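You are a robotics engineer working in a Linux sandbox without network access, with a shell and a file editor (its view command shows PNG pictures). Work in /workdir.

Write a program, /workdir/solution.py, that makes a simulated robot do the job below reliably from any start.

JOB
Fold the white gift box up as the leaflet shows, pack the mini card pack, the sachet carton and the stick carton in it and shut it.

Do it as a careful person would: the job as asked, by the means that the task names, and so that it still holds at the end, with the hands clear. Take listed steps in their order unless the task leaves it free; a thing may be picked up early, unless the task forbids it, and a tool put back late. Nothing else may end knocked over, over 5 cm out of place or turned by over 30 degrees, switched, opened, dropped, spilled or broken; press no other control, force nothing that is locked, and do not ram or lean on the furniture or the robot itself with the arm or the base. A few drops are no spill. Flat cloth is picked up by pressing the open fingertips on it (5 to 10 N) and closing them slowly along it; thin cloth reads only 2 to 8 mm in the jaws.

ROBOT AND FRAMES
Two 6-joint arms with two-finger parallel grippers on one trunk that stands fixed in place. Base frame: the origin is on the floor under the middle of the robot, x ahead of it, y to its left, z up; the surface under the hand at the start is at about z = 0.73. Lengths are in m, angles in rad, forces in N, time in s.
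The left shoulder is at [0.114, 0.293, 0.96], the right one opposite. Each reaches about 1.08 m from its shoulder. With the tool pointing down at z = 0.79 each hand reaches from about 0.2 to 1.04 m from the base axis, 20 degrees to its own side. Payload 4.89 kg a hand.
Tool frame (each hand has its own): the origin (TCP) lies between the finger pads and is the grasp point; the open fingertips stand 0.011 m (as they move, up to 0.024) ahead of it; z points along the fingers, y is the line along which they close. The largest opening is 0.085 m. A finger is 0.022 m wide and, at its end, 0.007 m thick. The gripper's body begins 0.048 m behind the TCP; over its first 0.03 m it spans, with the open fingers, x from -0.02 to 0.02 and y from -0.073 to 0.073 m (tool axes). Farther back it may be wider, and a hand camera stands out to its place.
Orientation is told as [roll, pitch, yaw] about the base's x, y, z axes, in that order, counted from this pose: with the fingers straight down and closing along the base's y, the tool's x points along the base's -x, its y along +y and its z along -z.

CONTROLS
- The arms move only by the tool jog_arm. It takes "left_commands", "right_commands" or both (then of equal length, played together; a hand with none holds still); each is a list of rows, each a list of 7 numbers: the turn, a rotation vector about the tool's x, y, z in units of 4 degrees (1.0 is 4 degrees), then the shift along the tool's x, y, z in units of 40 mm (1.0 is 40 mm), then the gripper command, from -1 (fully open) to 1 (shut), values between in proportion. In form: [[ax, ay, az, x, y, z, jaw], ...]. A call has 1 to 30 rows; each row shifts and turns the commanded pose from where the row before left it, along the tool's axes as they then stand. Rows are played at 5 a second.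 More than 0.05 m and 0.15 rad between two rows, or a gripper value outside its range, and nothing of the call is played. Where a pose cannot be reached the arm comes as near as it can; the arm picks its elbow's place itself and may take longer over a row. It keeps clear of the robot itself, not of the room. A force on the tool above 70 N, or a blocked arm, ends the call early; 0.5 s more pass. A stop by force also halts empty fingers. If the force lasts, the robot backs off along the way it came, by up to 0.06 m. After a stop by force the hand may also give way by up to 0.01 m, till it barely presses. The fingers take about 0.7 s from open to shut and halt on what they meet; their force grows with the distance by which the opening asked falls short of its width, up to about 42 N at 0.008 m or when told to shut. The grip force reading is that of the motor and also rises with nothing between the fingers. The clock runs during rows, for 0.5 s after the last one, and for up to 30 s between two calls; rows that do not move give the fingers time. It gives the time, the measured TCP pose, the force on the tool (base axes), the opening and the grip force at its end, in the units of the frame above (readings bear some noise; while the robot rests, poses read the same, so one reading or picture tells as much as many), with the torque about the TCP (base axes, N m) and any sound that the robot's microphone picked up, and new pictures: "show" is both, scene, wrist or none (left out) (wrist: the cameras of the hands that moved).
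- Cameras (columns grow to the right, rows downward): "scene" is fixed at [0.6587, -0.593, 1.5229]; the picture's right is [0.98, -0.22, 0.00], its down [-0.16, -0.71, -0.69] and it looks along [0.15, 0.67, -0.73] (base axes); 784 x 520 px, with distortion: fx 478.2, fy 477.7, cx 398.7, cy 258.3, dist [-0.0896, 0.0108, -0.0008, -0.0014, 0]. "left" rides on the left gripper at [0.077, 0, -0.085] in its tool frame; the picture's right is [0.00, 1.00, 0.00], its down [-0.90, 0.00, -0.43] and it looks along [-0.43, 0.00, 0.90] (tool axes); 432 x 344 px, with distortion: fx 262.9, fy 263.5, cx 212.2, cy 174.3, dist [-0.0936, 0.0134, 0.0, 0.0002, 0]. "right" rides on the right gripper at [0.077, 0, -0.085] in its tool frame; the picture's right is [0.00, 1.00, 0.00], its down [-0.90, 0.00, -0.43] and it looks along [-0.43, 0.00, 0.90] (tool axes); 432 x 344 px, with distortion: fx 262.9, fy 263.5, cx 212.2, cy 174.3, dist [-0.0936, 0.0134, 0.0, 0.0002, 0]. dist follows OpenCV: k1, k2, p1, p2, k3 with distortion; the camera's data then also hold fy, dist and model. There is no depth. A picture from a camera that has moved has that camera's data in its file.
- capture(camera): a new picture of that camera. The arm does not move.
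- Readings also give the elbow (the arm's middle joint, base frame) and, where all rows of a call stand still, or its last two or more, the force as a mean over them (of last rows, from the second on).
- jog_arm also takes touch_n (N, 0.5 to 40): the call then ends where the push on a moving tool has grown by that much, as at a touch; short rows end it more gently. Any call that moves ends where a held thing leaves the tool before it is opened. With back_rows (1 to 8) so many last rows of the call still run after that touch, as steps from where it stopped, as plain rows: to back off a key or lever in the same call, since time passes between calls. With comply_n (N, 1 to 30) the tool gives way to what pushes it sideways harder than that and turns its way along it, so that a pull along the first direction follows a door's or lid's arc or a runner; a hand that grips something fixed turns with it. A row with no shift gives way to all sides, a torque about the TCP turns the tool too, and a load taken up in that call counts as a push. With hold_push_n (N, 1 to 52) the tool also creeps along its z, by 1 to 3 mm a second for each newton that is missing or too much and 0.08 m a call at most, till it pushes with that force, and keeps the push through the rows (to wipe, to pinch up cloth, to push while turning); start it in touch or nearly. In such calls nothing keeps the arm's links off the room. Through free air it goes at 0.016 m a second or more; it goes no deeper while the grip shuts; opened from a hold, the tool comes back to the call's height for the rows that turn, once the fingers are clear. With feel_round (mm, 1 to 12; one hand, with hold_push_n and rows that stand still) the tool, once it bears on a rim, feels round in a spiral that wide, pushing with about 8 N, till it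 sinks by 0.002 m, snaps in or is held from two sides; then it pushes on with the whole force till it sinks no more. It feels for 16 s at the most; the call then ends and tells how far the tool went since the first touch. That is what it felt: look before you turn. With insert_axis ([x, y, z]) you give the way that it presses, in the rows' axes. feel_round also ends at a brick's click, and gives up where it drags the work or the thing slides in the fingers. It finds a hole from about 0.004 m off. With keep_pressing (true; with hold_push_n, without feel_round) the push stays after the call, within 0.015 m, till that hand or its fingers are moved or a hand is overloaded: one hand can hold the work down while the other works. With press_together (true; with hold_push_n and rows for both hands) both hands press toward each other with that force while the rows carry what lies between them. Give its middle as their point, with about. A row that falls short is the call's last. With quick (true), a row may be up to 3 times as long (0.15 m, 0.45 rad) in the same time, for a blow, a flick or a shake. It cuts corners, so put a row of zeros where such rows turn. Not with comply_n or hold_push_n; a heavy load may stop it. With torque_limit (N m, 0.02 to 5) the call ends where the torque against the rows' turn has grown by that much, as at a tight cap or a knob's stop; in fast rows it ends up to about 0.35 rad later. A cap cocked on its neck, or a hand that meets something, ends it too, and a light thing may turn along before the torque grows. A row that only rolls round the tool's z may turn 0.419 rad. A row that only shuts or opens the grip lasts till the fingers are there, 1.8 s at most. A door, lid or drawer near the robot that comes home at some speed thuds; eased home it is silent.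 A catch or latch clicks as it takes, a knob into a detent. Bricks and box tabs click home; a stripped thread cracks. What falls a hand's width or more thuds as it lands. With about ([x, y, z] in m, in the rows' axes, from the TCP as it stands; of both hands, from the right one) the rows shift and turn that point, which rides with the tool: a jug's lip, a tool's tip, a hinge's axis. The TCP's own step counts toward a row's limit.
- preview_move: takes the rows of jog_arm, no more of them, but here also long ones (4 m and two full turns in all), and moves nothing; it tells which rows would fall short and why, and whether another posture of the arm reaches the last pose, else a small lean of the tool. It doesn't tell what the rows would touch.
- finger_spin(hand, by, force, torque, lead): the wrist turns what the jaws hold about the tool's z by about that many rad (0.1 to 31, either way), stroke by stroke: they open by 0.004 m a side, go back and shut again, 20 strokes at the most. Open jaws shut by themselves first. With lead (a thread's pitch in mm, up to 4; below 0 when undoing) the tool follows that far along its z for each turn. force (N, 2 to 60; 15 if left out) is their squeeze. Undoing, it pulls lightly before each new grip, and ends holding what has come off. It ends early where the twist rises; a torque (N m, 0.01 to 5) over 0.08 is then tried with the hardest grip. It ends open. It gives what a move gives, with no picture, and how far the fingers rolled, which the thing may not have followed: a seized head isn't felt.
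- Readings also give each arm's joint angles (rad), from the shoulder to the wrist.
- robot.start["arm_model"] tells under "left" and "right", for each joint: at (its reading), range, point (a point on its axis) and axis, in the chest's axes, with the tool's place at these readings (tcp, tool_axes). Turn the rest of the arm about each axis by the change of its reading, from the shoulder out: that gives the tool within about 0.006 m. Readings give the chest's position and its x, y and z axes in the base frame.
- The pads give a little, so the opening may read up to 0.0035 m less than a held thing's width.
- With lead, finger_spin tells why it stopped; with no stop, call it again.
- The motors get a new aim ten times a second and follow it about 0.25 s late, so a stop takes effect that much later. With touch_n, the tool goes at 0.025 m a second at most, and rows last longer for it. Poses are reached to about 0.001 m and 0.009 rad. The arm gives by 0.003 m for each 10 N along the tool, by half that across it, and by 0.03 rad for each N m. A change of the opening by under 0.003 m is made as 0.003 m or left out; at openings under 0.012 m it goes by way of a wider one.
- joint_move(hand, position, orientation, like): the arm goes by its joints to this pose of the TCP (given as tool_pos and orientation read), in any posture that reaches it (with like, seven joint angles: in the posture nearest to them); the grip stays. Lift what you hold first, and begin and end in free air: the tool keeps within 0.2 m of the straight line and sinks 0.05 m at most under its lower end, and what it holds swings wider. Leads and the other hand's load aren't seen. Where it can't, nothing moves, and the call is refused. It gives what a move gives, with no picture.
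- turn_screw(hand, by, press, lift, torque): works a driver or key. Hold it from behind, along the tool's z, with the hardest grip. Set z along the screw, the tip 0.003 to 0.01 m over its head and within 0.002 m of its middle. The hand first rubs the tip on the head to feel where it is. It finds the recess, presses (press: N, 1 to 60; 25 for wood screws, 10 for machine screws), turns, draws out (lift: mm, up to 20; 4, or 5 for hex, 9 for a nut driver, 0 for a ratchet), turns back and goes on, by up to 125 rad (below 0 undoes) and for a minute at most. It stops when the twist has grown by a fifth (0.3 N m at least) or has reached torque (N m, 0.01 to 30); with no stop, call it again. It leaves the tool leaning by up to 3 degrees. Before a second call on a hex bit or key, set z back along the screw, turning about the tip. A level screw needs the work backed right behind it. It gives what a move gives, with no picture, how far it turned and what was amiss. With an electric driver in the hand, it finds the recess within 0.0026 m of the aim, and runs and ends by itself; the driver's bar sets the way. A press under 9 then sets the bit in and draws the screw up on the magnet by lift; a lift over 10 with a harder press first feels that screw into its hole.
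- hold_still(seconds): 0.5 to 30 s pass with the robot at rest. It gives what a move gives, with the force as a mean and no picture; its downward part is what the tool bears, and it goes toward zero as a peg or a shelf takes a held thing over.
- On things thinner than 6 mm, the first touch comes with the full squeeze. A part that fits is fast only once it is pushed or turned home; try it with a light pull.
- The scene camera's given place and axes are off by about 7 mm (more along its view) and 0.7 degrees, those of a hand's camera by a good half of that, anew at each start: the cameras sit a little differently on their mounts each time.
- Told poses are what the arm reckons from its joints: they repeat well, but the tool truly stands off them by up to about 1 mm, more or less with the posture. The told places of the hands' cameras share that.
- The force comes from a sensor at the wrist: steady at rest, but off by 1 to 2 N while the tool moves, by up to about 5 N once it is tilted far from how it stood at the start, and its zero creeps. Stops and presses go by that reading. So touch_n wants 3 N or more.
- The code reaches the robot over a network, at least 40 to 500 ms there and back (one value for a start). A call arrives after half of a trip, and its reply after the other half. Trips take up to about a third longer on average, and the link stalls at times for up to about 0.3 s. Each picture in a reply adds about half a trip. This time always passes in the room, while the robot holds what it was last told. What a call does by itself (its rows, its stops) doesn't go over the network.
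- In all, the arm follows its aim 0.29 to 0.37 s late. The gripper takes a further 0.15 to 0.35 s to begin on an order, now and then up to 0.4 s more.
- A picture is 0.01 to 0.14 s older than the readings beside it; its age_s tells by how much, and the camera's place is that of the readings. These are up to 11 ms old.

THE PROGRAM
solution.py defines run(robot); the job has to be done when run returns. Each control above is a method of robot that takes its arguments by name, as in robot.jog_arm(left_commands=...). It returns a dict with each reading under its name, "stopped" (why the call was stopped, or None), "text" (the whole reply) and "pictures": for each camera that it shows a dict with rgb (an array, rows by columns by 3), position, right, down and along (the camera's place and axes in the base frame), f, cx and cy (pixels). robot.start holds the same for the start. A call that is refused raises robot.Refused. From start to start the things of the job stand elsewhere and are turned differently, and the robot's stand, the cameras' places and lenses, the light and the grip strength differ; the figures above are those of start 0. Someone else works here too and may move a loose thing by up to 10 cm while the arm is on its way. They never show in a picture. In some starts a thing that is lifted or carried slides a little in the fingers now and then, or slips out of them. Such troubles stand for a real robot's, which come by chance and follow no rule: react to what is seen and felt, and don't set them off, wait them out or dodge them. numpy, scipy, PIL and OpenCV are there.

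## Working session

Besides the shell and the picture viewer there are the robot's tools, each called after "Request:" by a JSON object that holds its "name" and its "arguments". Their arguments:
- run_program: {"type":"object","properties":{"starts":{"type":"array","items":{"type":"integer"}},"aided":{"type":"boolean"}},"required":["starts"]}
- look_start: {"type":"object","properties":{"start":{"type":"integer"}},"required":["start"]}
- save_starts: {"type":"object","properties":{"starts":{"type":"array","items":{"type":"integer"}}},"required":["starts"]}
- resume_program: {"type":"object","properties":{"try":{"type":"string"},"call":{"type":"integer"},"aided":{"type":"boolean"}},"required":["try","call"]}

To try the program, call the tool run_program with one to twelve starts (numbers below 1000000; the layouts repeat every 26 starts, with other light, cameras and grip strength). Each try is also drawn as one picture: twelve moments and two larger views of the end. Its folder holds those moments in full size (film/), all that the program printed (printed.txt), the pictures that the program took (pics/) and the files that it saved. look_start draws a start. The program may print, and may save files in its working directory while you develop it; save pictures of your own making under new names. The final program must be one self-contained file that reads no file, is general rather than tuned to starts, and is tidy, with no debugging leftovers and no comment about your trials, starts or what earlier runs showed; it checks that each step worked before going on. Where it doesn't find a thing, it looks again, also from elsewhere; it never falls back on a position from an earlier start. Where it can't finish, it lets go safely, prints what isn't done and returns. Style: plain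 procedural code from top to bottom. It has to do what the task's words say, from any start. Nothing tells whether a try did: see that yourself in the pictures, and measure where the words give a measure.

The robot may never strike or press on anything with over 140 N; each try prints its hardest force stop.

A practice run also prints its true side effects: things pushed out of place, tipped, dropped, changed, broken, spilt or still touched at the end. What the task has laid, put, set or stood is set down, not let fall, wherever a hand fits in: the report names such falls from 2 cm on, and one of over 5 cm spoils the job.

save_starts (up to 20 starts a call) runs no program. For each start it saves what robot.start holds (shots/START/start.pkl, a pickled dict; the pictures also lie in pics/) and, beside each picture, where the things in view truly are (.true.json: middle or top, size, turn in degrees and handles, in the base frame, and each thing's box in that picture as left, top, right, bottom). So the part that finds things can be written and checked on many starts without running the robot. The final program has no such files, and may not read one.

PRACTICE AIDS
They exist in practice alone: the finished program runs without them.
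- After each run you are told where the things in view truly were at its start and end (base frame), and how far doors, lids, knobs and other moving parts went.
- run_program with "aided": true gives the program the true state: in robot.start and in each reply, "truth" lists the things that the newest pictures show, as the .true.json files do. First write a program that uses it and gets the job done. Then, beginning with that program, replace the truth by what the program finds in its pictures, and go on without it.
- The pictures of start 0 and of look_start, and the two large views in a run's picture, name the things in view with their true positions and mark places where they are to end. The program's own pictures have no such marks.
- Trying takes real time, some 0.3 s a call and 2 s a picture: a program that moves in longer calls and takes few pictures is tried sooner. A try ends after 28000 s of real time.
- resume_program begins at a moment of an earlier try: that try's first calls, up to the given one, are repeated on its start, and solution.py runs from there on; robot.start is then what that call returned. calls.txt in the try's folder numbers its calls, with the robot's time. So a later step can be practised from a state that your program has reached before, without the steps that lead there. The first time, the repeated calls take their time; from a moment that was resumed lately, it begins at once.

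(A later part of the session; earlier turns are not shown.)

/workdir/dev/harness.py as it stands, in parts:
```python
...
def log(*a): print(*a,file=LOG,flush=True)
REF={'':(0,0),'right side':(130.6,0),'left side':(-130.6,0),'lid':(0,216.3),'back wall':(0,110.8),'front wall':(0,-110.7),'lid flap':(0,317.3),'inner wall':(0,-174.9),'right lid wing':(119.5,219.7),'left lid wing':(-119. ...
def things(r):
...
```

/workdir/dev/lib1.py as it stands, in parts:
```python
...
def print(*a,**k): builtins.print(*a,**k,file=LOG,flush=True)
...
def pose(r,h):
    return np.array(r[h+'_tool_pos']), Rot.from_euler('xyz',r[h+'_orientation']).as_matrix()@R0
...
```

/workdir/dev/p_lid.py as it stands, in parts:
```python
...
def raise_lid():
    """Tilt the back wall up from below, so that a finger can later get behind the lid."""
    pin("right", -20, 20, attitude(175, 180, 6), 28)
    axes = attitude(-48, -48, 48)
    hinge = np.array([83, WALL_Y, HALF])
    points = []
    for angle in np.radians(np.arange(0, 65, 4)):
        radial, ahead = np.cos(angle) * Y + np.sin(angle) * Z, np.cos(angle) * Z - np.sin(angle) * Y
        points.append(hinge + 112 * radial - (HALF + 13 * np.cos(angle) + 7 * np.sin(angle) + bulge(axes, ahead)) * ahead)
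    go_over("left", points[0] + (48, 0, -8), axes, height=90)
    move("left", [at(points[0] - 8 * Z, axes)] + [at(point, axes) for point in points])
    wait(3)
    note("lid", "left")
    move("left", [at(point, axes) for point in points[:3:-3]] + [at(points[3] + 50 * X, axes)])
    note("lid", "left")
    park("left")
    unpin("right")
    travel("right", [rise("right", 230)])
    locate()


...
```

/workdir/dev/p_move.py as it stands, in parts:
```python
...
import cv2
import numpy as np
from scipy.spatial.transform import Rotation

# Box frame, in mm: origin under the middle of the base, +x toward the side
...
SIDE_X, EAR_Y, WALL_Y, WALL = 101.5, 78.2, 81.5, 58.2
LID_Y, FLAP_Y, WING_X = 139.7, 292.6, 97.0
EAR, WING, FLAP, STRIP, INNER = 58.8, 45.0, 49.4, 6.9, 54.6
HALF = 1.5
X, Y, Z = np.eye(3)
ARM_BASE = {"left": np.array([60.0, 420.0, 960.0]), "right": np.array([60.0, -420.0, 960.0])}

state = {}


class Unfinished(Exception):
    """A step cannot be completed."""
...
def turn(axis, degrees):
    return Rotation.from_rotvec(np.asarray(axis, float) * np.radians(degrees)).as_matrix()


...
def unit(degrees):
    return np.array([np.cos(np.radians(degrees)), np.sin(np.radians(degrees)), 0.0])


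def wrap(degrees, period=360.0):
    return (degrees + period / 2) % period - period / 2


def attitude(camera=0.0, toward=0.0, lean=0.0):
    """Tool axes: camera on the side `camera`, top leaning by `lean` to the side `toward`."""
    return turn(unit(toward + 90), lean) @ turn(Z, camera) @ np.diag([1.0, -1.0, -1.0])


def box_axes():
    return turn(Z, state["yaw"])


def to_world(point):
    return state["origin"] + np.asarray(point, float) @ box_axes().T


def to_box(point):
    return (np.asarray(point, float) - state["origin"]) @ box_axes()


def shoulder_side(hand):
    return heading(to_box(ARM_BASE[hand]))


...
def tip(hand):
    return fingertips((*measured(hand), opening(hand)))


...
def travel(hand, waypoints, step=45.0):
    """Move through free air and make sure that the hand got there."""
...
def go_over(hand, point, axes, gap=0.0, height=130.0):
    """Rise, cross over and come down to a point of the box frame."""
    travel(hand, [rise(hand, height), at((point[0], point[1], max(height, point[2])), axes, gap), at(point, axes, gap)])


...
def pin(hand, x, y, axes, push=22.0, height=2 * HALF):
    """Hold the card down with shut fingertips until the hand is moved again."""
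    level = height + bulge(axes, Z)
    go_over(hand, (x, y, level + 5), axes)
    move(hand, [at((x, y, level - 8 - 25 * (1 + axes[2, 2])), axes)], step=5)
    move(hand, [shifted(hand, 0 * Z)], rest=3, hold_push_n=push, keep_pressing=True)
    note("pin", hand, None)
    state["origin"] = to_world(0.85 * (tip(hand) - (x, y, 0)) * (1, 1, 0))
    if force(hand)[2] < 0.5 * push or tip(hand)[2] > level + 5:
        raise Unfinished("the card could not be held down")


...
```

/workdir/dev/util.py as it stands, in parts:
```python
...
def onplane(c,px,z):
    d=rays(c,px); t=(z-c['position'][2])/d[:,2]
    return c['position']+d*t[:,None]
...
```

View /workdir/dev/m1.png

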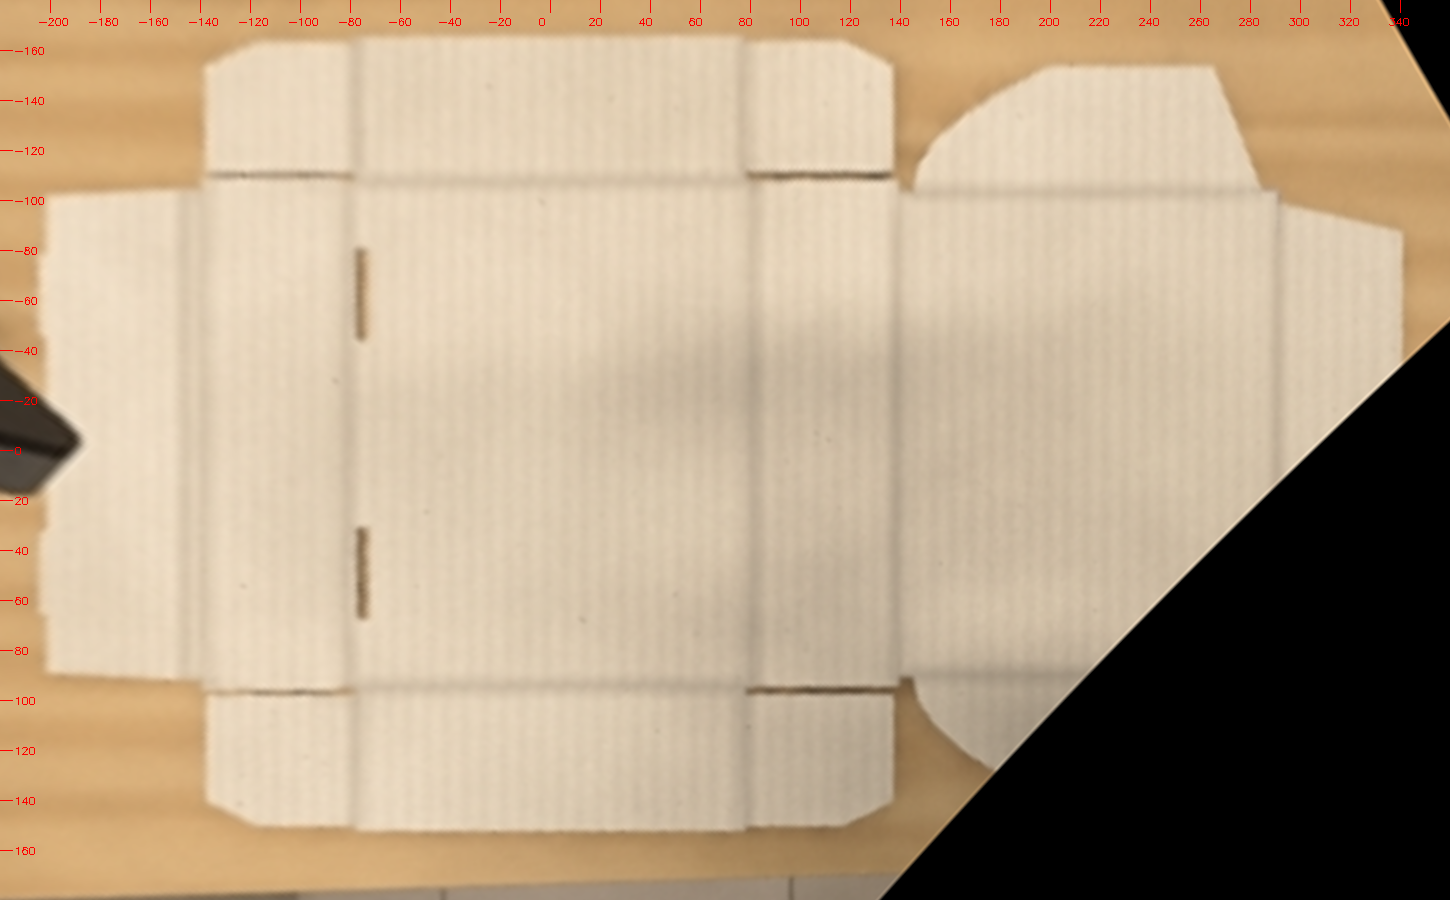

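```bash
cd /workdir; sed -i 's/EAR, WING, FLAP, STRIP, INNER = 58.8, 45.0, 49.4, 6.9, 54.6/WING, FLAP, STRIP, INNER = 49.4, 49.4, 6.9, 54.6/' dev/p_move.py; grep -n "\bEAR\b" dev/p_*.py
cat > dev/p_see.py <<'E'
# ---------------------------------------------------------------- the box as a model

def blank_panels():
    """Each panel's parent and flat outline, counterclockwise; its crease joins the last corner to the first."""
    def across(*half):
        return [*half, *[(-x, y) for x, y in half[::-1]]]

    panels = {
        "base": (None, across((SIDE_X, -WALL_Y), (SIDE_X, WALL_Y))),
        "front wall": ("base", across((-102.5, -WALL_Y), (-102.5, -LID_Y))),
        "wall top": ("front wall", across((-98.5, -LID_Y), (-98.5, -LID_Y - STRIP))),
        "inner wall": ("wall top", across((-98.5, -LID_Y - STRIP), (-95.5, -201.6))),
        "back wall": ("base", across((102.5, WALL_Y), (102.5, LID_Y))),
        "lid": ("back wall", across((WING_X, LID_Y), (WING_X, FLAP_Y))),
        "flap": ("lid", across((93.5, FLAP_Y), (80.5, FLAP_Y + FLAP)))}
    ear = [(157.5, EAR_Y), (157.5, 118), (147, 137.3), (104.5, 137.3), (104.5, EAR_Y)]
    wing = [(WING_X, 146), (104, 147), (116, 154), (130, 171), (WING_X + WING, 200), (WING_X + WING, 266), (WING_X, 285)]
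    for name, sx in (("near", 1), ("far", -1)):
        side = [(SIDE_X, -EAR_Y), (SIDE_X + WALL, -EAR_Y), (SIDE_X + WALL, EAR_Y), (SIDE_X, EAR_Y)]
        panels[name + " side"] = "base", [(sx * x, y) for x, y in side[::sx]]
        panels[name + " wing"] = "lid", [(sx * x, y) for x, y in wing[::sx]]
        for end, sy in (("front", -1), ("back", 1)):
            panels[f"{name} {end} ear"] = name + " side", [(sx * x, sy * y) for x, y in ear[::sx * sy]]
    return {name: (parent, np.array([(x, y, HALF) for x, y in outline])) for name, (parent, outline) in panels.items()}


PANELS = blank_panels()


def panel_frames(model):
    """The turn and shift that take each panel from the flat blank to its place in the base frame."""
    frames = {"base": (turn(Z, model["yaw"]), np.array([model["x"], model["y"], model["z"]]))}
    for name, (parent, outline) in list(PANELS.items())[1:]:
        crease = outline[-1] - outline[0]
        fold = turn(crease / np.linalg.norm(crease), model[name])
        axes, shift = frames[parent]
        frames[name] = axes @ fold, axes @ (outline[0] - fold @ outline[0]) + shift
    return frames


def covered(frames, eye, points, limit):
    """Which sight lines meet a panel before `limit` times the distance to their point."""
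    hit = np.zeros(len(points), bool)
    for name, (axes, shift) in frames.items():
        start, way = (eye - shift) @ axes, (points - eye) @ axes
        with np.errstate(divide="ignore", invalid="ignore"):
            share = (HALF - start[2]) / way[:, 2]
            spots = start + share[:, None] * way
            outline = PANELS[name][1]
            inside = np.cross(np.roll(outline, -1, 0) - outline, spots[:, None] - outline)[..., 2].min(1) > 0
        hit |= inside & (share > 0) & (share < limit)
    return hit


def edge_marks(view, model):
    """Points on those edges of the box that a camera can see: panel, flat place and way out of the panel."""
    frames, eye = panel_frames(model), camera_pose(view, model)[0]
    names, spots, outward, points, beyond, within, cut = ([] for _ in range(7))
    for name, (_, outline) in PANELS.items():
        axes, shift = frames[name]
        face = np.sign((eye - shift) @ axes[:, 2] - HALF) * HALF * Z
        for first, second in zip(outline, np.roll(outline, -1, 0)):
            length = np.linalg.norm(second - first)
            out = np.cross(second - first, Z) / length
            for along in np.arange(5.0, length - 3, 7.0):
                spot = first + along / length * (second - first) + face
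                names.append(name), spots.append(spot), outward.append(out)
                points.append(axes @ spot + shift)
                beyond.append(axes @ (spot + 5 * out) + shift)
                within.append(axes @ (spot - 4 * out) + shift)
    names, spots, outward, points, beyond, within = map(np.array, (names, spots, outward, points, beyond, within))
    flat = panel_frames(dict.fromkeys(model, 0.0))
    joined = covered(flat, 1e6 * Z, spots + 3 * outward, 2.0)
    shown = ~(covered(frames, eye, points, 0.993) | covered(frames, eye, beyond, 0.993) | covered(frames, eye, within, 0.993))
    shown &= ~(joined & covered(frames, eye, beyond, 2.0)) & in_sight(view, project(view, points, model))
    return names[shown], spots[shown], outward[shown]


def place_marks(model, names, spots):
    points = np.zeros(spots.shape)
    for name, (axes, shift) in panel_frames(model).items():
        points[names == name] = spots[names == name] @ axes.T + shift
    return points


# ---------------------------------------------------------------- seeing

def as_view(camera, picture):
    rgb = picture["rgb"].astype(np.float32)
    return {"camera": camera, "rgb": rgb, "card": cv2.GaussianBlur(rgb[..., 2] - 0.5 * rgb[..., 0], (0, 0), 0.6),
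            "place": 1000 * np.array(picture["position"]),
            "axes": np.array([picture["right"], picture["down"], picture["along"]]),
            "focal": np.array([picture["f"], picture["fy"]]), "centre": np.array([picture["cx"], picture["cy"]]),
            "dist": picture["dist"]}


def snap(camera):
    return as_view(camera, state["robot"].capture(camera=camera)["pictures"][camera])


def camera_pose(view, model):
    """The told place and axes of a camera, corrected by how it sits on its mount."""
    error = np.array([model.get((view["camera"], k), 0.0) for k in range(6)])
    return view["place"] + error[:3] @ view["axes"], turn(error[3:], 1) @ view["axes"]


def project(view, points, model=None):
    place, axes = camera_pose(view, model or state["box"])
    local = (points - place) @ axes.T
    depth = np.maximum(local[..., 2], 1.0)
    x, y = local[..., 0] / depth, local[..., 1] / depth
    k1, k2, p1, p2, k3 = view["dist"]
    square = x * x + y * y
    scale = 1 + square * (k1 + square * (k2 + square * k3))
    bent = np.stack([x * scale + 2 * p1 * x * y + p2 * (square + 2 * x * x),
                     y * scale + 2 * p2 * x * y + p1 * (square + 2 * y * y)], -1)
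    return np.clip(bent * view["focal"] + view["centre"], -1e4, 1e4)


def in_sight(view, pixels):
    """Inside the picture and clear of the open fingers."""
    inside = np.all((pixels > 3) & (pixels < np.array(view["card"].shape[::-1]) - 4), -1)
    x, y = np.moveaxis((pixels - view["centre"]) / view["focal"], -1, 0)
    return inside & ((view["camera"] == "scene") | (y < 0.13) | (np.abs(x) < 0.28))


def sample(image, pixels):
    pixels = pixels.astype(np.float32)
    return cv2.remap(image, pixels[..., 0], pixels[..., 1], cv2.INTER_LINEAR, borderMode=cv2.BORDER_REPLICATE)


def find_edges(view, model, span):
    """Search across each visible edge of the model for the place where the white card ends."""
    names, spots, outward = edge_marks(view, model)
    pixels, ahead, beyond = (project(view, place_marks(model, names, spots + step), model)
                             for step in (0 * outward, np.cross(outward, Z), outward))
    along = (ahead - pixels) / (np.linalg.norm(ahead - pixels, axis=1, keepdims=True) + 1e-9)
    normal = along[:, ::-1] * (1, -1)
    width = np.sum((beyond - pixels) * normal, 1)
    normal *= np.sign(width)[:, None]
    names, spots, pixels, along, normal = (values[np.abs(width) > 0.06] for values in (names, spots, pixels, along, normal))
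    if len(names) == 0:
        return names, spots, pixels, normal, np.zeros(0), np.zeros(0)
    steps = np.arange(-span - 1.5, span + 1.6, 0.5)
    line = pixels[:, None] + steps[:, None] * normal[:, None]
    profile = sum(sample(view["card"], line + side * along[:, None]) for side in (-1.5, 0, 1.5)) / 3
    drop, steps = profile[:, :-4] - profile[:, 4:], steps[2:-2]
    best = 1 + np.argmax((drop * np.exp(-0.7 * (steps / span) ** 2))[:, 1:-1], 1)
    before, peak, after = (drop[np.arange(len(best)), best + k] for k in (-1, 0, 1))
    offset = steps[best] + 0.25 * np.clip((after - before) / np.maximum(2 * peak - before - after, 1e-6), -2, 2)
    clear = np.clip(peak / (0.12 * np.percentile(view["card"], 95)) - 0.5, 0, 1)
    return names, spots, pixels, normal, offset, clear


def agreement(view, model, panel=None):
    """How many edge points the picture bears out, and how many it should show."""
    names, _, _, _, offset, clear = find_edges(view, model, 3.0)
    mine = np.ones(len(names), bool) if panel is None else names == panel
    return float(np.sum((clear * np.exp(-(offset / 1.5) ** 4))[mine])), int(mine.sum())


def fit(views, model, doubts, spans=(12, 8, 5, 3, 2.5)):
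    """Adjust the model's values named in `doubts`, each within about its doubt, to the edges seen."""
    keys, scale = list(doubts), np.array(list(doubts.values()), float)
    first = np.array([model.get(key, 0.0) for key in keys])
    change = np.zeros(len(keys))

    def changed(amounts):
        return {**model, **dict(zip(keys, first + amounts * scale))}

    for span in spans:
        slopes, misses, weights = [], [], []
        for view in views:
            names, spots, pixels, normal, offset, clear = find_edges(view, changed(change), span)
            nudged = (changed(change + 0.01 * step) for step in np.eye(len(keys)))
            slopes.append(np.array([100 * np.sum((project(view, place_marks(other, names, spots), other) - pixels) * normal, 1)
                                    for other in nudged]).T)
            misses.append(offset), weights.append(clear)
        slopes, misses, weights = map(np.concatenate, (slopes, misses, weights))
        step = np.zeros(len(keys))
        for spread in np.geomspace(span, span / 5, 6):
            weighted = slopes.T * weights / (1 + ((misses - slopes @ step) / spread) ** 2) ** 2
            step = np.linalg.solve(weighted @ slopes + np.eye(len(keys)), weighted @ misses - change)
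        change += step
    return changed(change)


def table_plan(view, middle, direction, half_sizes, cell, height=0.0):
    """The picture laid flat on a level plane; rows run along `direction`. Unseen cells are black."""
    rows, columns = (np.arange(-half, half + cell / 2, cell) for half in half_sizes)
    points = middle * (1, 1, 0) + rows[:, None, None] * unit(direction) + columns[:, None] * unit(direction + 90)
    points[..., 2] = state["box"]["z"] + height
    pixels = project(view, points)
    return sample(view["rgb"], pixels) * in_sight(view, pixels)[..., None], points


def warmth(rgb):
    """High on wood, low on card, floor and walls."""
    return (rgb[..., 0] - rgb[..., 2]) / (rgb[..., 0] + rgb[..., 2] + 10)


def search_box(view, middle, reach, yaws):
    """Where the box's outline, pale inside and wood around, matches the picture best."""
    cell, half = 4.0, 90
    rgb, points = table_plan(view, middle, 0, (reach + 300, reach + 300), cell)
    lit = (rgb.min(2) > 0.25 * np.percentile(view["rgb"], 95)) & (np.abs(warmth(rgb)) < 0.5)
    if lit.sum() < 500:
        return state["box"]
    tone = np.clip((warmth(rgb) - np.median(warmth(rgb)[lit])) / 0.15, -1, 1) * lit
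    best = -np.inf, None
    for yaw in yaws:
        shape = np.zeros((2 * half + 1, 2 * half + 1), np.uint8)
        for name, (axes, _) in (frames := panel_frames({**state["box"], "x": 0.0, "y": 0.0, "yaw": yaw})).items():
            corners = (PANELS[name][1] @ axes.T + frames[name][1])[:, 1::-1] / cell + half
            cv2.fillConvexPoly(shape, np.round(corners).astype(np.int32), 1)
        ring = cv2.dilate(shape, np.ones((9, 9), np.uint8)) - shape
        rim = shape - cv2.erode(shape, np.ones((9, 9), np.uint8))
        kernel = ring / ring.sum() - 0.7 * rim / rim.sum() - 0.3 * shape / shape.sum()
        score = cv2.filter2D(tone.astype(np.float32), -1, kernel, borderType=cv2.BORDER_CONSTANT)
        score[np.linalg.norm((points - middle)[..., :2], axis=-1) > reach] = -1
        if score.max() > best[0]:
            x, y, _ = points.reshape(-1, 3)[score.argmax()]
            best = score.max(), {**state["box"], "x": x, "y": y, "yaw": float(yaw)}
    return best[1]
E
cat > dev/t_see.py <<'E'
import pickle,json,glob,time,sys
exec(open('dev/p_move.py').read()); exec(open('dev/p_see.py').read())
np.set_printoptions(precision=1,suppress=True,linewidth=200)
def truth(s):
    T={}
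    for f in glob.glob(f'shots/{s}/pics/*.true.json'):
        for t in json.load(open(f))['things']: T[t['name']]=t
    return T
def fresh(): state['box']={**dict.fromkeys(PANELS,0.0),'x':0.,'y':0.,'z':730.,'yaw':0.}
def draw(view,model,k=2):
    im=cv2.resize(view['rgb'].astype(np.uint8)[:,:,::-1],None,fx=k,fy=k,interpolation=cv2.INTER_CUBIC)
    n,s,p,nr,o,c=find_edges(view,model,3.)
    for q,oo,cc in zip(p,o,c): cv2.circle(im,tuple(((q+.5)*k-.5).round().astype(int)),1,(0,200,0) if cc>.5 and abs(oo)<1.5 else (0,0,255),-1)
    return im
if __name__=='__main__':
  for s in range(26):
    d=pickle.load(open(f'shots/{s}/start.pkl','rb')); b=truth(s)['white gift box']; o=f'{s}'
    for cam in('scene','right'):
        fresh(); v=as_view(cam,d['pictures'][cam]); t=time.time()
        m=search_box(v,np.array([700.,-150,0]),650,np.arange(0,360,5.)); t1=time.time()-t
        e0=np.array([m['x']-1000*b['centre'][0],m['y']-1000*b['centre'][1],wrap(m['yaw']-b['yaw'])])
        m=fit([v],m,{'x':20,'y':20,'yaw':5})
        e=np.array([m['x']-1000*b['centre'][0],m['y']-1000*b['centre'][1],wrap(m['yaw']-b['yaw'])]); g,n=agreement(v,m)
        o+=f' | {cam} {e0} {e} {g:.0f}/{n} {t1:.1f} {time.time()-t-t1:.1f}s'
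    print(o)
E
python dev/t_see.py
```

```text
0 | scene [15.  7. -2.] [11.5  1.9 -0.4] 124/224 2.0 0.3s | right [-1. -1. -2.] [-4.6 -1.7 -0.6] 142/148 2.0 0.2s
1 | scene [16. 18.  2.] [16.5 16.3  0.7] 187/223 2.0 0.2s | right [ 4. -6.  2.] [ 5.1 -4.7  0.1] 161/163 2.1 0.2s
2 | scene [  5. -11.  -1.] [ 2.8 -2.9  0.9] 157/223 2.1 0.2s | right [ 1. -3. -1.] [-2.5 -1.1  0.4] 163/166 1.9 0.2s
3 | scene [  7. -19.   1.] [  9.3 -17.7  -0.3] 198/223 1.8 0.2s | right [3. 5. 1.] [ 1.6  2.8 -0.3] 150/153 1.9 0.2s
4 | scene [-8.  5.  2.] [-7.2  2.8 -0.1] 125/223 1.9 0.2s | right [-4. -7.  2.] [-1.1 -7.   0. ] 156/163 1.8 0.2s
5 | scene [ 4. 13.  0.] [ 5.8 12.4 -0.5] 172/223 1.8 0.2s | right [0. 5. 0.] [-2.1  4.   0.2] 130/135 2.0 0.2s
6 | scene [14. -4. -3.] [13.4 -4.4 -0.6] 128/223 1.9 0.2s | right [ 2. -4. -3.] [-0.4 -1.6 -0.5] 144/149 1.9 0.2s
7 | scene [  7. -21.  -3.] [  4.  -18.1  -0.9] 221/223 1.9 0.2s | right [ 7. -1.  2.] [ 5.4 -2.9 -0. ] 104/140 1.9 0.2s
8 | scene [ 8. 13.  2.] [ 9.4 13.5  0.1] 151/223 2.0 0.2s | right [0. 5. 2.] [-2.4  7.7  0.5] 92/141 1.9 0.2s
9 | scene [ 2. -2.  1.] [ 1.8 -2.5 -0.8] 198/223 1.8 0.3s | right [-2.  2.  1.] [-4.6  2.1 -0.2] 145/159 1.9 0.2s
10 | scene [-17.  15.   0.] [-18.9  15.4   0.4] 178/223 1.8 0.2s | right [ 3. -1.  0.] [-3.4 -5.5 -0.5] 105/158 1.8 0.2s
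11 | scene [8. 5. 1.] [6.6 7.4 0. ] 210/224 1.8 0.2s | right [  4. -11.   1.] [ 6.2 -7.3 -0.5] 88/153 1.9 0.2s
12 | scene [-8. -9.  3.] [-7.8 -8.5  0.6] 181/223 1.8 0.2s | right [ 4. -1. -2.] [1.3 0.4 0.2] 144/148 1.6 0.2s
13 | scene [ 4. 10.  0.] [3.4 8.  1. ] 200/223 1.8 0.3s | right [4. 2. 0.] [ 1.7  0.4 -0.2] 135/156 2.1 0.2s
14 | scene [-12.  19.  -1.] [-16.   16.7   0.4] 209/223 1.9 0.2s | right [ 8. -1. -1.] [ 1.6 -2.   0.2] 100/161 1.8 0.2s
15 | scene [ 13. -10.   2.] [14.5 -8.6  0.1] 199/223 1.8 0.2s | right [1. 2. 2.] [ 2.8 -0.5 -0.1] 133/135 1.9 0.2s
16 | scene [7. 0. 0.] [ 6.5  1.  -0.4] 187/223 1.9 0.2s | right [-1.  4.  0.] [-3.   6.2  0.4] 152/154 1.8 0.2s
17 | scene [ 6. 12. -2.] [ 5.  13.1  0. ] 206/223 1.8 0.2s | right [ 6.  0. -2.] [ 2.7  1.6 -0.6] 136/142 2.0 0.2s
18 | scene [2. 4. 1.] [ 0.9  5.  -0.9] 171/223 1.9 0.2s | right [-2.  4.  1.] [-0.8  2.1 -0. ] 115/150 1.8 0.2s
19 | scene [-6. -8. -1.] [-6.  -5.9 -0.1] 204/223 1.8 0.2s | right [10. -8. -1.] [-0.3 -4.2 -0.3] 68/139 2.0 0.2s
20 | scene [-13.   3.  -3.] [-13.6   6.4  -0.3] 204/223 1.9 0.2s | right [7. 3. 2.] [5.1 5.4 0.6] 40/118 1.8 0.2s
21 | scene [-6.  1.  1.] [-6.9  2.5  1.4] 161/223 1.8 0.2s | right [-2. -3.  1.] [-2.6 -3.6  0.3] 141/159 1.8 0.2s
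22 | scene [-22.   3.   1.] [-18.7   4.4  -0.2] 191/223 1.9 0.2s | right [ 2. -1.  1.] [ 0.7 -3.6 -0. ] 150/160 1.8 0.2s
23 | scene [ 1. 12. -1.] [-0.1 11.5 -0.3] 183/223 1.8 0.2s | right [ 1. -4. -1.] [-0.4 -2.1 -0.7] 142/154 2.0 0.2s
24 | scene [ 6. -2.  1.] [ 5.5 -2.8  0.6] 175/223 1.9 0.2s | right [-2. -2.  1.] [-3.7 -3.2  0.3] 141/152 1.8 0.2s
25 | scene [ 7. 23.  1.] [ 5.2 15.2 -0.7] 181/227 1.8 0.2s | right [-5. -9.  1.] [-3.3 -9.2 -0.9] 136/145 1.9 0.2s
```

```bash
cd /workdir; cat > dev/t_col.py <<'E'
exec(open('dev/t_see.py').read().split("if __name__")[0])
out={}
for s in range(26):
  d=pickle.load(open(f'shots/{s}/start.pkl','rb'))
  for cam in('scene','left','right'):
    rgb=d['pictures'][cam]['rgb'].astype(float); L=np.log(rgb+6); u=L[...,0]-L[...,1]; v=L[...,2]-L[...,1]
    for t in json.load(open(f'shots/{s}/pics/000_{cam}.true.json'))['things']:
        n=t['name']
        if n not in('mini card pack','sachet carton','stick carton','gift tray'): continue
        l,tp,r,b=t['box']
        if l<1 or tp<1 or r>rgb.shape[1]-2 or b>rgb.shape[0]-2: continue
        U,V=u[tp:b,l:r].ravel(),v[tp:b,l:r].ravel(); G=rgb[tp:b,l:r].max(2).ravel()
        m={'mini card pack':(V<-0.6)&(U>-0.2)&(U<0.42),'sachet carton':U>0.42,'stick carton':(U<-0.3)&(V<-0.33),'gift tray':(U<-0.3)&(V>-0.25)}[n]
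        if m.sum()>25: out.setdefault((n,cam!='scene'),[]).append((np.median(U[m]),np.median(V[m]),np.median(G[m]),s))
    if cam=='right':
        m=(rgb[...,0]>90)&(v<-0.15)&(v>-0.7)&(u>0.05); out.setdefault(('wood',1),[]).append((np.median(u[m]),np.median(v[m]),0,s))
np.set_printoptions(precision=2)
for k,v in sorted(out.items()): v=np.array(v); print(k,len(v),'min',v.min(0)[:3],'med',np.median(v,0)[:3],'max',v.max(0)[:3])
E
python dev/t_col.py; python - <<'E'
import cv2,numpy as np
ims=[cv2.resize(cv2.imread(f'/workdir/shots/{s}/pics/000_{c}.png')[y:y+130,x:x+160],None,fx=3,fy=3,interpolation=cv2.INTER_CUBIC) for s,c,x,y in((16,'left',150,115),(5,'left',70,140),(20,'scene',210,320))]
cv2.imwrite('/workdir/dev/m1.png',np.hstack(ims))
E
```

```text
Traceback (most recent call last):
  File "/workdir/dev/t_col.py", line 10, in <module>
    l,tp,r,b=t['box']
             ~^^^^^^^
KeyError: 'box'
```

View /workdir/dev/m1.png

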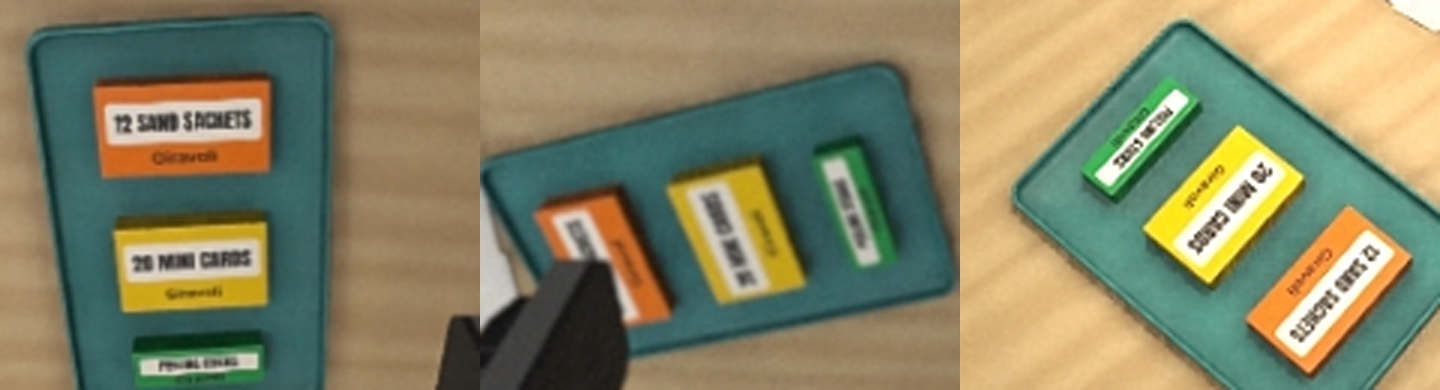

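```bash
cd /workdir; sed -i "s/'gift tray'): continue/'gift tray') or 'box' not in t: continue/" dev/t_col.py; python dev/t_col.py
```

```text
('gift tray', False) 11 min [-0.7  -0.13 84.  ] med [-0.49 -0.07 95.  ] max [ -0.44   0.07 112.  ]
('gift tray', True) 11 min [-0.62 -0.13 79.  ] med [-0.55 -0.06 96.  ] max [ -0.49   0.   120.  ]
('mini card pack', False) 26 min [  0.01  -1.46 103.  ] med [  0.16  -1.23 189.5 ] max [  0.23  -0.71 253.  ]
('mini card pack', True) 29 min [ 0.02 -1.46 93.5 ] med [  0.15  -1.22 192.  ] max [  0.21  -0.89 253.  ]
('sachet carton', False) 26 min [  0.46  -1.07 127.  ] med [  0.58  -0.81 190.5 ] max [  0.65  -0.41 251.  ]
('sachet carton', True) 27 min [ 0.47 -1.   88.  ] med [  0.58  -0.84 185.  ] max [  0.65  -0.66 239.  ]
('stick carton', False) 25 min [-1.15 -0.56 61.  ] med [ -0.78  -0.49 115.  ] max [ -0.5   -0.36 195.  ]
('stick carton', True) 29 min [-1.2 -0.6 48. ] med [-0.89 -0.51 87.  ] max [ -0.69  -0.4  131.  ]
('wood', 1) 26 min [ 0.11 -0.37  0.  ] med [ 0.16 -0.31  0.  ] max [ 0.21 -0.26  0.  ]
```

```bash
cd /workdir; python - <<'E'
s=open('dev/p_move.py').read()
s=s.replace('''import numpy as np
from scipy.spatial''','''import numpy as np
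from scipy.optimize import least_squares
from scipy.spatial''')
s=s.replace('''def box_axes():
    return turn(Z, state["yaw"])


def to_world(point):
    return state["origin"] + np.asarray(point, float) @ box_axes().T


def to_box(point):
    return (np.asarray(point, float) - state["origin"]) @ box_axes()
''','''def box_origin():
    return np.array([state["box"]["x"], state["box"]["y"], TABLE_Z])


def box_axes():
    return turn(Z, state["box"]["yaw"])


def set_box(origin, yaw):
    state["box"].update(x=origin[0], y=origin[1], yaw=yaw)


def to_world(point):
    return box_origin() + np.asarray(point, float) @ box_axes().T


def to_box(point):
    return (np.asarray(point, float) - box_origin()) @ box_axes()
''')
s=s.replace('''HALF = 1.5
''','''HALF = 1.5
TABLE_Z = 730.0
''')
s=s.replace('''    state["origin"] = to_world(0.85 * (tip(hand) - (x, y, 0)) * (1, 1, 0))
''','''    set_box(to_world(0.85 * (tip(hand) - (x, y, 0))), state["box"]["yaw"])
''')
open('dev/p_move.py','w').write(s)

s=open('dev/p_see.py').read()
s=s.replace('np.array([model["x"], model["y"], model["z"]])','np.array([model["x"], model["y"], TABLE_Z])')
s=s.replace('''    flat = panel_frames(dict.fromkeys(model, 0.0))
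    joined = covered(flat, 1e6 * Z, spots + 3 * outward, 2.0)
''','''    joined = covered(dict.fromkeys(PANELS, (np.eye(3), 0 * Z)), 1e6 * Z, spots + 3 * outward, 2.0)
''')
s=s.replace("names, spots, outward, points, beyond, within, cut = ([] for _ in range(7))","names, spots, outward, points, beyond, within = ([] for _ in range(6))")
s=s.replace('points[..., 2] = state["box"]["z"] + height','points[..., 2] = TABLE_Z + height')
s+='''

def coloured(rgb, name):
    """The cells whose colour is nearest to that of the named thing."""
    level = np.log(rgb + 6)
    tint = level[..., ::2] - level[..., 1:2]
    nearest = np.argmin([np.linalg.norm(tint - colour, axis=-1) for colour in TINTS.values()], 0)
    return ((nearest == list(TINTS).index(name)) & (rgb.max(-1) > 28)).astype(np.uint8)


def find_item(view, name, middle, reach):
    """Middle and heading of an item that lies flat within reach of `middle`, or None."""
    rgb, points = table_plan(view, middle, 0, (reach, reach), 1.5, ITEM_TOP)
    mask = cv2.morphologyEx(coloured(rgb, name), cv2.MORPH_OPEN, np.ones((2, 2), np.uint8), anchor=(0, 0))
    mask = np.roll(mask, (1, 1), (0, 1))
    _, labels = cv2.connectedComponents(cv2.dilate(mask, np.ones((11, 11), np.uint8)))
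    eye = camera_pose(view, state["box"])[0]
    ways = np.array([unit(degrees)[:2] for degrees in range(0, 360, 15)])
    half = np.array([(sx, sy, 0) for sx in (-0.5, 0.5) for sy in (-0.5, 0.5)]) * (*ITEMS[name]["size"], 0)
    shrink = (eye[2] - TABLE_Z - ITEM_TOP) / (eye[2] - TABLE_Z - ITEM_TOP + ITEM_HEIGHT)

    def misses(pose, extent):
        top = half @ turn(Z, pose[2])[:2].T + pose[:2]
        corners = np.vstack([top, eye[:2] + shrink * (top - eye[:2])])
        return (corners @ ways.T).max(0) - 1.0 - extent

    counts = np.bincount(labels[mask > 0], minlength=1)
    for label in np.argsort(-counts)[:3]:
        if counts[label] < 0.07 * np.prod(ITEMS[name]["size"]):
            break
        spots = points[(labels == label) & (mask > 0)][:, :2]
        centre, sides, angle = cv2.minAreaRect(spots.astype(np.float32))
        guess = [*centre, angle + 90 * (sides[0] < sides[1])]
        result = least_squares(misses, guess, args=((spots @ ways.T).max(0),), loss="soft_l1")
        note("item", None, (name, np.abs(result.fun).mean()))
        if np.abs(result.fun).mean() < 3.0:
            return np.array([*result.x[:2], TABLE_Z]), result.x[2]
    return None


def find_table_edge(views):
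    """Heading into the table and the distance of its near edge from the robot's axis."""
    views = [view for view in views if view["camera"] != "scene"]
    middle, best = box_origin(), None
    directions = state["box"]["yaw"] + 180 + np.arange(-45.0, 45.1, 1.5)
    for cell in (4.0, 1.0):
        best = (-np.inf,)
        for direction in directions:
            drops = 0.0
            for view in views:
                rgb, points = table_plan(view, middle - 200 * unit(direction), direction, (160, 420), cell)
                seen = rgb.min(2) > 20
                wood = np.clip(warmth(rgb) - np.percentile(warmth(view["rgb"]), 10), 0, 0.15)
                gap = max(2, int(4 / cell))
                inside = points[gap // 2:-gap // 2, 0] @ unit(direction) < view["place"] @ unit(direction)
                drops = drops + inside * np.maximum((wood[gap:] - wood[:-gap]) * seen[gap:] * seen[:-gap], 0).sum(1) * cell
            if drops.max() > best[0]:
                best = drops.max(), direction, points[drops.argmax() + gap // 2, 0] @ unit(direction)
        directions = best[1] + np.arange(-1.2, 1.3, 0.2)
    note("edge", None, best)
    if best[0] < 15:
        raise Unfinished("the table's edge was not found")
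    return best[1:]


def find_tray(views):
    """Points of the tray, as far as the pictures show it near the box."""
    found = []
    for view in views:
        rgb, points = table_plan(view, box_origin(), 0, (520, 520), 4.0, 8.0)
        found.append(points[cv2.morphologyEx(coloured(rgb, "tray"), cv2.MORPH_OPEN, np.ones((3, 3), np.uint8)) > 0])
    return np.concatenate(found)


def look(hand, x, y, camera=0.0, height=230.0, lean=0.0):
    """Take a hand's picture from over a point of the box frame."""
    go_over(hand, (x, y, height), attitude(camera, shoulder_side(hand), lean), 85)
    return snap(hand)


def mount_doubts(camera):
    share = 2.0 if camera == "scene" else 1.0
    return {(camera, k): share * (4.0 if k < 3 else 0.5) for k in range(6)}


def share_seen(view, model):
    found, expected = agreement(view, model)
    return found / max(expected, 50)


def survey():
    """Find the blank, the table's edge and the tray, and learn how the cameras sit on their mounts."""
    state["box"] = dict.fromkeys(["x", "y", "yaw", *PANELS], 0.0)
    views = [as_view(camera, state["reply"]["pictures"][camera]) for camera in ("scene", "right")]
    for attempt in range(3):
        guesses = [search_box(view, 650 * X, 800, range(0, 360, 5)) for view in views]
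        guesses = [fit([view], guess, {**POSE_DOUBTS, **mount_doubts(view["camera"])}) for view, guess in zip(views, guesses)]
        shares = [share_seen(view, guess) for view, guess in zip(views, guesses)]
        note("first", None, shares)
        if max(shares) > 0.55:
            break
        place = np.array([560.0, -420.0 * attempt, TABLE_Z + 380])
        travel("right", [(place, attitude(180 - 25 * attempt), 85)])
        views = [snap("scene"), snap("right")]
    else:
        raise Unfinished("the blank was not found")
    state["box"].update({key: guesses[np.argmax(shares)][key] for key in POSE_DOUBTS})
    for attempt in range(2):
        side = shoulder_side("right")
        views = [look("right", 40, 215, side - 100, 200), look("right", 60, 70, side - 20), look("right", 50, -110, side + 70, 200)]
        views.append(snap("scene"))
        state["box"] = search_box(views[1], box_origin(), 130, state["box"]["yaw"] + np.arange(-30, 31, 3))
        state["box"] = fit(views, state["box"], {**POSE_DOUBTS, **mount_doubts("right"), **mount_doubts("scene")}, (14, 12, 8, 5, 3, 2.5))
        note("survey", None, [share_seen(view, state["box"]) for view in views])
        note("loc", None, views[1])
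        if min(share_seen(view, state["box"]) for view in views[:3]) > 0.6:
            break
    else:
        raise Unfinished("the blank could not be measured")
    state["table"] = find_table_edge(views)
    state["tray"] = find_tray(views)


def fit_folds(view, model, panels):
    """Fit the box's place and its folds; the named panels may stand at any angle."""
    model = fit([view], model, POSE_DOUBTS)
    for name in panels:
        scores = {}
        for angle in model[name] + np.arange(-124.0, 125.0, 4.0):
            if -25 < angle < 125:
                found, expected = agreement(view, {**model, name: angle})
                scores[angle] = 1.5 * found - 0.5 * expected - 0.02 * abs(angle - model[name])
        model[name] = max(scores, key=scores.get)
    folds = {name: 4.0 for name in PANELS if abs(model[name]) > 3}
    return fit([view], model, {**POSE_DOUBTS, **folds}, (6, 4, 3, 2.5))


def locate(*panels, y=60.0):
    """Measure where the box is and how its panels stand, from elsewhere too if need be."""
    for x, camera, height in ((0, 0, 230), (10, 60, 300), (-20, -40, 300)):
        view = look("right", x, y, camera, height)
        model = fit_folds(view, state["box"], panels)
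        if share_seen(view, model) < 0.65:
            found = search_box(view, box_origin(), 160, state["box"]["yaw"] + np.arange(-45, 46, 3))
            model = max(model, fit_folds(view, found, panels), key=lambda other: share_seen(view, other))
        if share_seen(view, model) > 0.55:
            state["box"] = model
            note("loc", None, view)
            return view
        note("lost", None, view)
    raise Unfinished("the box was not found again")
'''
s=s.replace('''PANELS = blank_panels()
''','''PANELS = blank_panels()
POSE_DOUBTS = {"x": 20.0, "y": 20.0, "yaw": 5.0}
''')
open('dev/p_see.py','w').write(s)

s=open('dev/p_move.py').read()
s=s.replace('''state = {}
''','''# Sizes of the items and where each goes in the box.
ITEMS = {"mini card pack": {"size": (80.0, 52.0), "slot": (-46.0, -6.0)},
         "sachet carton": {"size": (85.0, 48.0), "slot": (43.0, -6.0)},
         "stick carton": {"size": (75.0, 26.0), "slot": (0.0, 46.0)}}
ITEM_HEIGHT, ITEM_TOP = 16.0, 19.5
# Colours as the logarithms of red and of blue over green.
TINTS = {"mini card pack": (0.15, -1.2), "sachet carton": (0.6, -0.82), "stick carton": (-0.8, -0.5),
         "tray": (-0.55, -0.05), "wood": (0.17, -0.33), "card": (0.0, -0.03), "robot": (-0.25, 0.2)}

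state = {}
''')
open('dev/p_move.py','w').write(s)
E
cat > dev/t_item.py <<'E'
exec(open('dev/t_see.py').read().split("if __name__")[0])
N=[]
def note(t,h,x): N.append(x)
for s in range(26):
    d=pickle.load(open(f'shots/{s}/start.pkl','rb')); T=truth(s); o=f'{s}'
    for cam in('scene','left'):
        fresh(); v=as_view(cam,d['pictures'][cam]); o+=' |'
        for n in ITEMS:
            N.clear(); c=np.array(T[n]['centre'])*1000; r=find_item(v,n,np.r_[np.array(T['white gift box']['centre'][:2])*1000,0],600)
            o+=f" {(r[0]-c)[:2].round().astype(int)}{wrap(r[1]-T[n]['yaw'],180):.0f} r{N[-1][1]:.1f}" if r else f" none{[round(x[1],1) for x in N]}"
    print(o)
E
python dev/t_item.py
```

```text
0 | none[np.float64(7.2)] none[np.float64(9.0)] [13 13]5 r2.8 | none[np.float64(4.0)] none[np.float64(8.8)] [2 0]-3 r2.4
1 | [12 15]-0 r2.1 [11 15]-1 r2.6 [13 15]1 r0.6 | none[] none[] none[]
2 | [2 1]1 r1.2 none[np.float64(13.0)] [3 1]-0 r0.5 | none[np.float64(20.1)] none[] none[np.float64(13.3)]
3 | none[np.float64(13.6)] none[] [  8 -17]-0 r1.3 | none[] none[] none[np.float64(9.9)]
4 | [-11  -2]-4 r2.6 none[np.float64(3.1)] [-10  -2]-1 r0.8 | none[] none[] none[]
5 | [7 7]1 r2.4 none[np.float64(12.8)] [8 6]-1 r0.8 | [ 5 -4]1 r2.0 none[] [ 4 -2]3 r2.3
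6 | [17 -4]0 r1.3 [15 -5]-1 r1.7 [17 -5]0 r0.5 | [15  0]-1 r1.7 [14 -2]-2 r2.4 [16  1]0 r0.6
7 | [ 10 -23]2 r2.8 none[np.float64(3.7)] [ 11 -21]0 r1.3 | none[np.float64(11.1)] none[np.float64(11.6)] [ 2 -5]0 r0.5
8 | [8 9]-1 r2.2 [8 8]-0 r2.9 [ 7 10]0 r0.9 | none[np.float64(3.8)] none[np.float64(14.8), np.float64(16.4)] [-10  -7]1 r2.1
9 | [ 4 -6]0 r2.2 none[np.float64(3.0)] [ 5 -7]-1 r1.1 | none[np.float64(8.5)] none[] [6 4]-0 r1.0
10 | [-23  14]3 r2.7 none[np.float64(3.3)] [-23  15]3 r1.1 | none[np.float64(15.0), np.float64(16.2)] none[np.float64(14.1), np.float64(14.6)] [-6 -1]1 r1.8
11 | none[np.float64(11.3)] [8 9]0 r2.1 [8 8]-3 r2.6 | [-2 -6]-1 r2.0 [-2 -4]-0 r2.8 [-4 -7]-0 r0.8
12 | none[np.float64(12.3), np.float64(14.5)] none[np.float64(12.3)] [-10  -9]1 r0.9 | none[np.float64(16.5), np.float64(18.6)] none[np.float64(15.9), np.float64(18.2)] none[np.float64(14.4)]
13 | [1 9]0 r1.7 [1 7]-1 r2.5 [1 9]1 r0.7 | none[np.float64(15.4), np.float64(16.9)] none[np.float64(14.3), np.float64(15.4)] [ 1 -3]-0 r1.7
14 | [-16  18]-0 r1.7 none[np.float64(10.8), np.float64(13.7)] [-17  19]-1 r0.7 | [-10   2]0 r2.7 none[np.float64(3.7)] [-10   2]1 r0.8
15 | none[np.float64(10.9)] none[np.float64(10.4)] [15 -9]0 r0.8 | none[np.float64(13.9)] none[np.float64(15.6)] none[np.float64(5.6)]
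16 | [9 1]-2 r2.1 none[np.float64(11.3)] [9 1]-1 r0.9 | none[np.float64(12.9), np.float64(13.3)] [-1 -5]-2 r1.8 [ 0 -6]-1 r1.0
17 | [ 3 14]-1 r1.0 [ 2 15]1 r1.8 [ 3 14]0 r0.6 | [-1  2]0 r2.1 [-1  4]1 r2.6 [-2  4]-3 r2.8
18 | none[np.float64(12.7), np.float64(14.3)] [3 5]-0 r1.8 [5 6]-0 r0.7 | [ 4 -4]-1 r2.3 [ 3 -4]-0 r2.9 [ 2 -5]0 r1.0
19 | [-8 -6]0 r2.0 [-7 -6]2 r2.7 [-7 -7]-1 r0.7 | none[np.float64(3.8)] none[np.float64(4.2)] [ 0 -3]-1 r1.7
20 | [-14   5]0 r1.9 none[np.float64(3.1)] [-15   4]-0 r0.9 | none[] none[np.float64(14.6)] none[]
21 | [-12  -1]2 r2.6 none[np.float64(3.2)] [-14  -1]2 r0.9 | [ 1 -4]1 r2.2 [ 1 -4]2 r3.0 [ 0 -4]0 r0.9
22 | none[] none[np.float64(13.2)] none[] | none[np.float64(10.4)] none[np.float64(8.5)] none[]
23 | [-1 11]-1 r2.2 none[np.float64(11.7)] [-1 12]-1 r0.8 | [-1 -3]-1 r2.9 none[np.float64(9.6)] [ 0 -3]-2 r1.2
24 | [4 2]1 r1.8 [5 2]0 r2.2 [3 2]-1 r0.7 | none[np.float64(3.5)] none[np.float64(4.6)] [ 3 -3]-2 r1.2
25 | none[np.float64(20.3)] none[np.float64(6.6), np.float64(38.0), np.float64(18.6)] none[] | none[np.float64(13.6), np.float64(13.9)] [ 3 -8]1 r2.0 [ 7 -7]-0 r0.7
```

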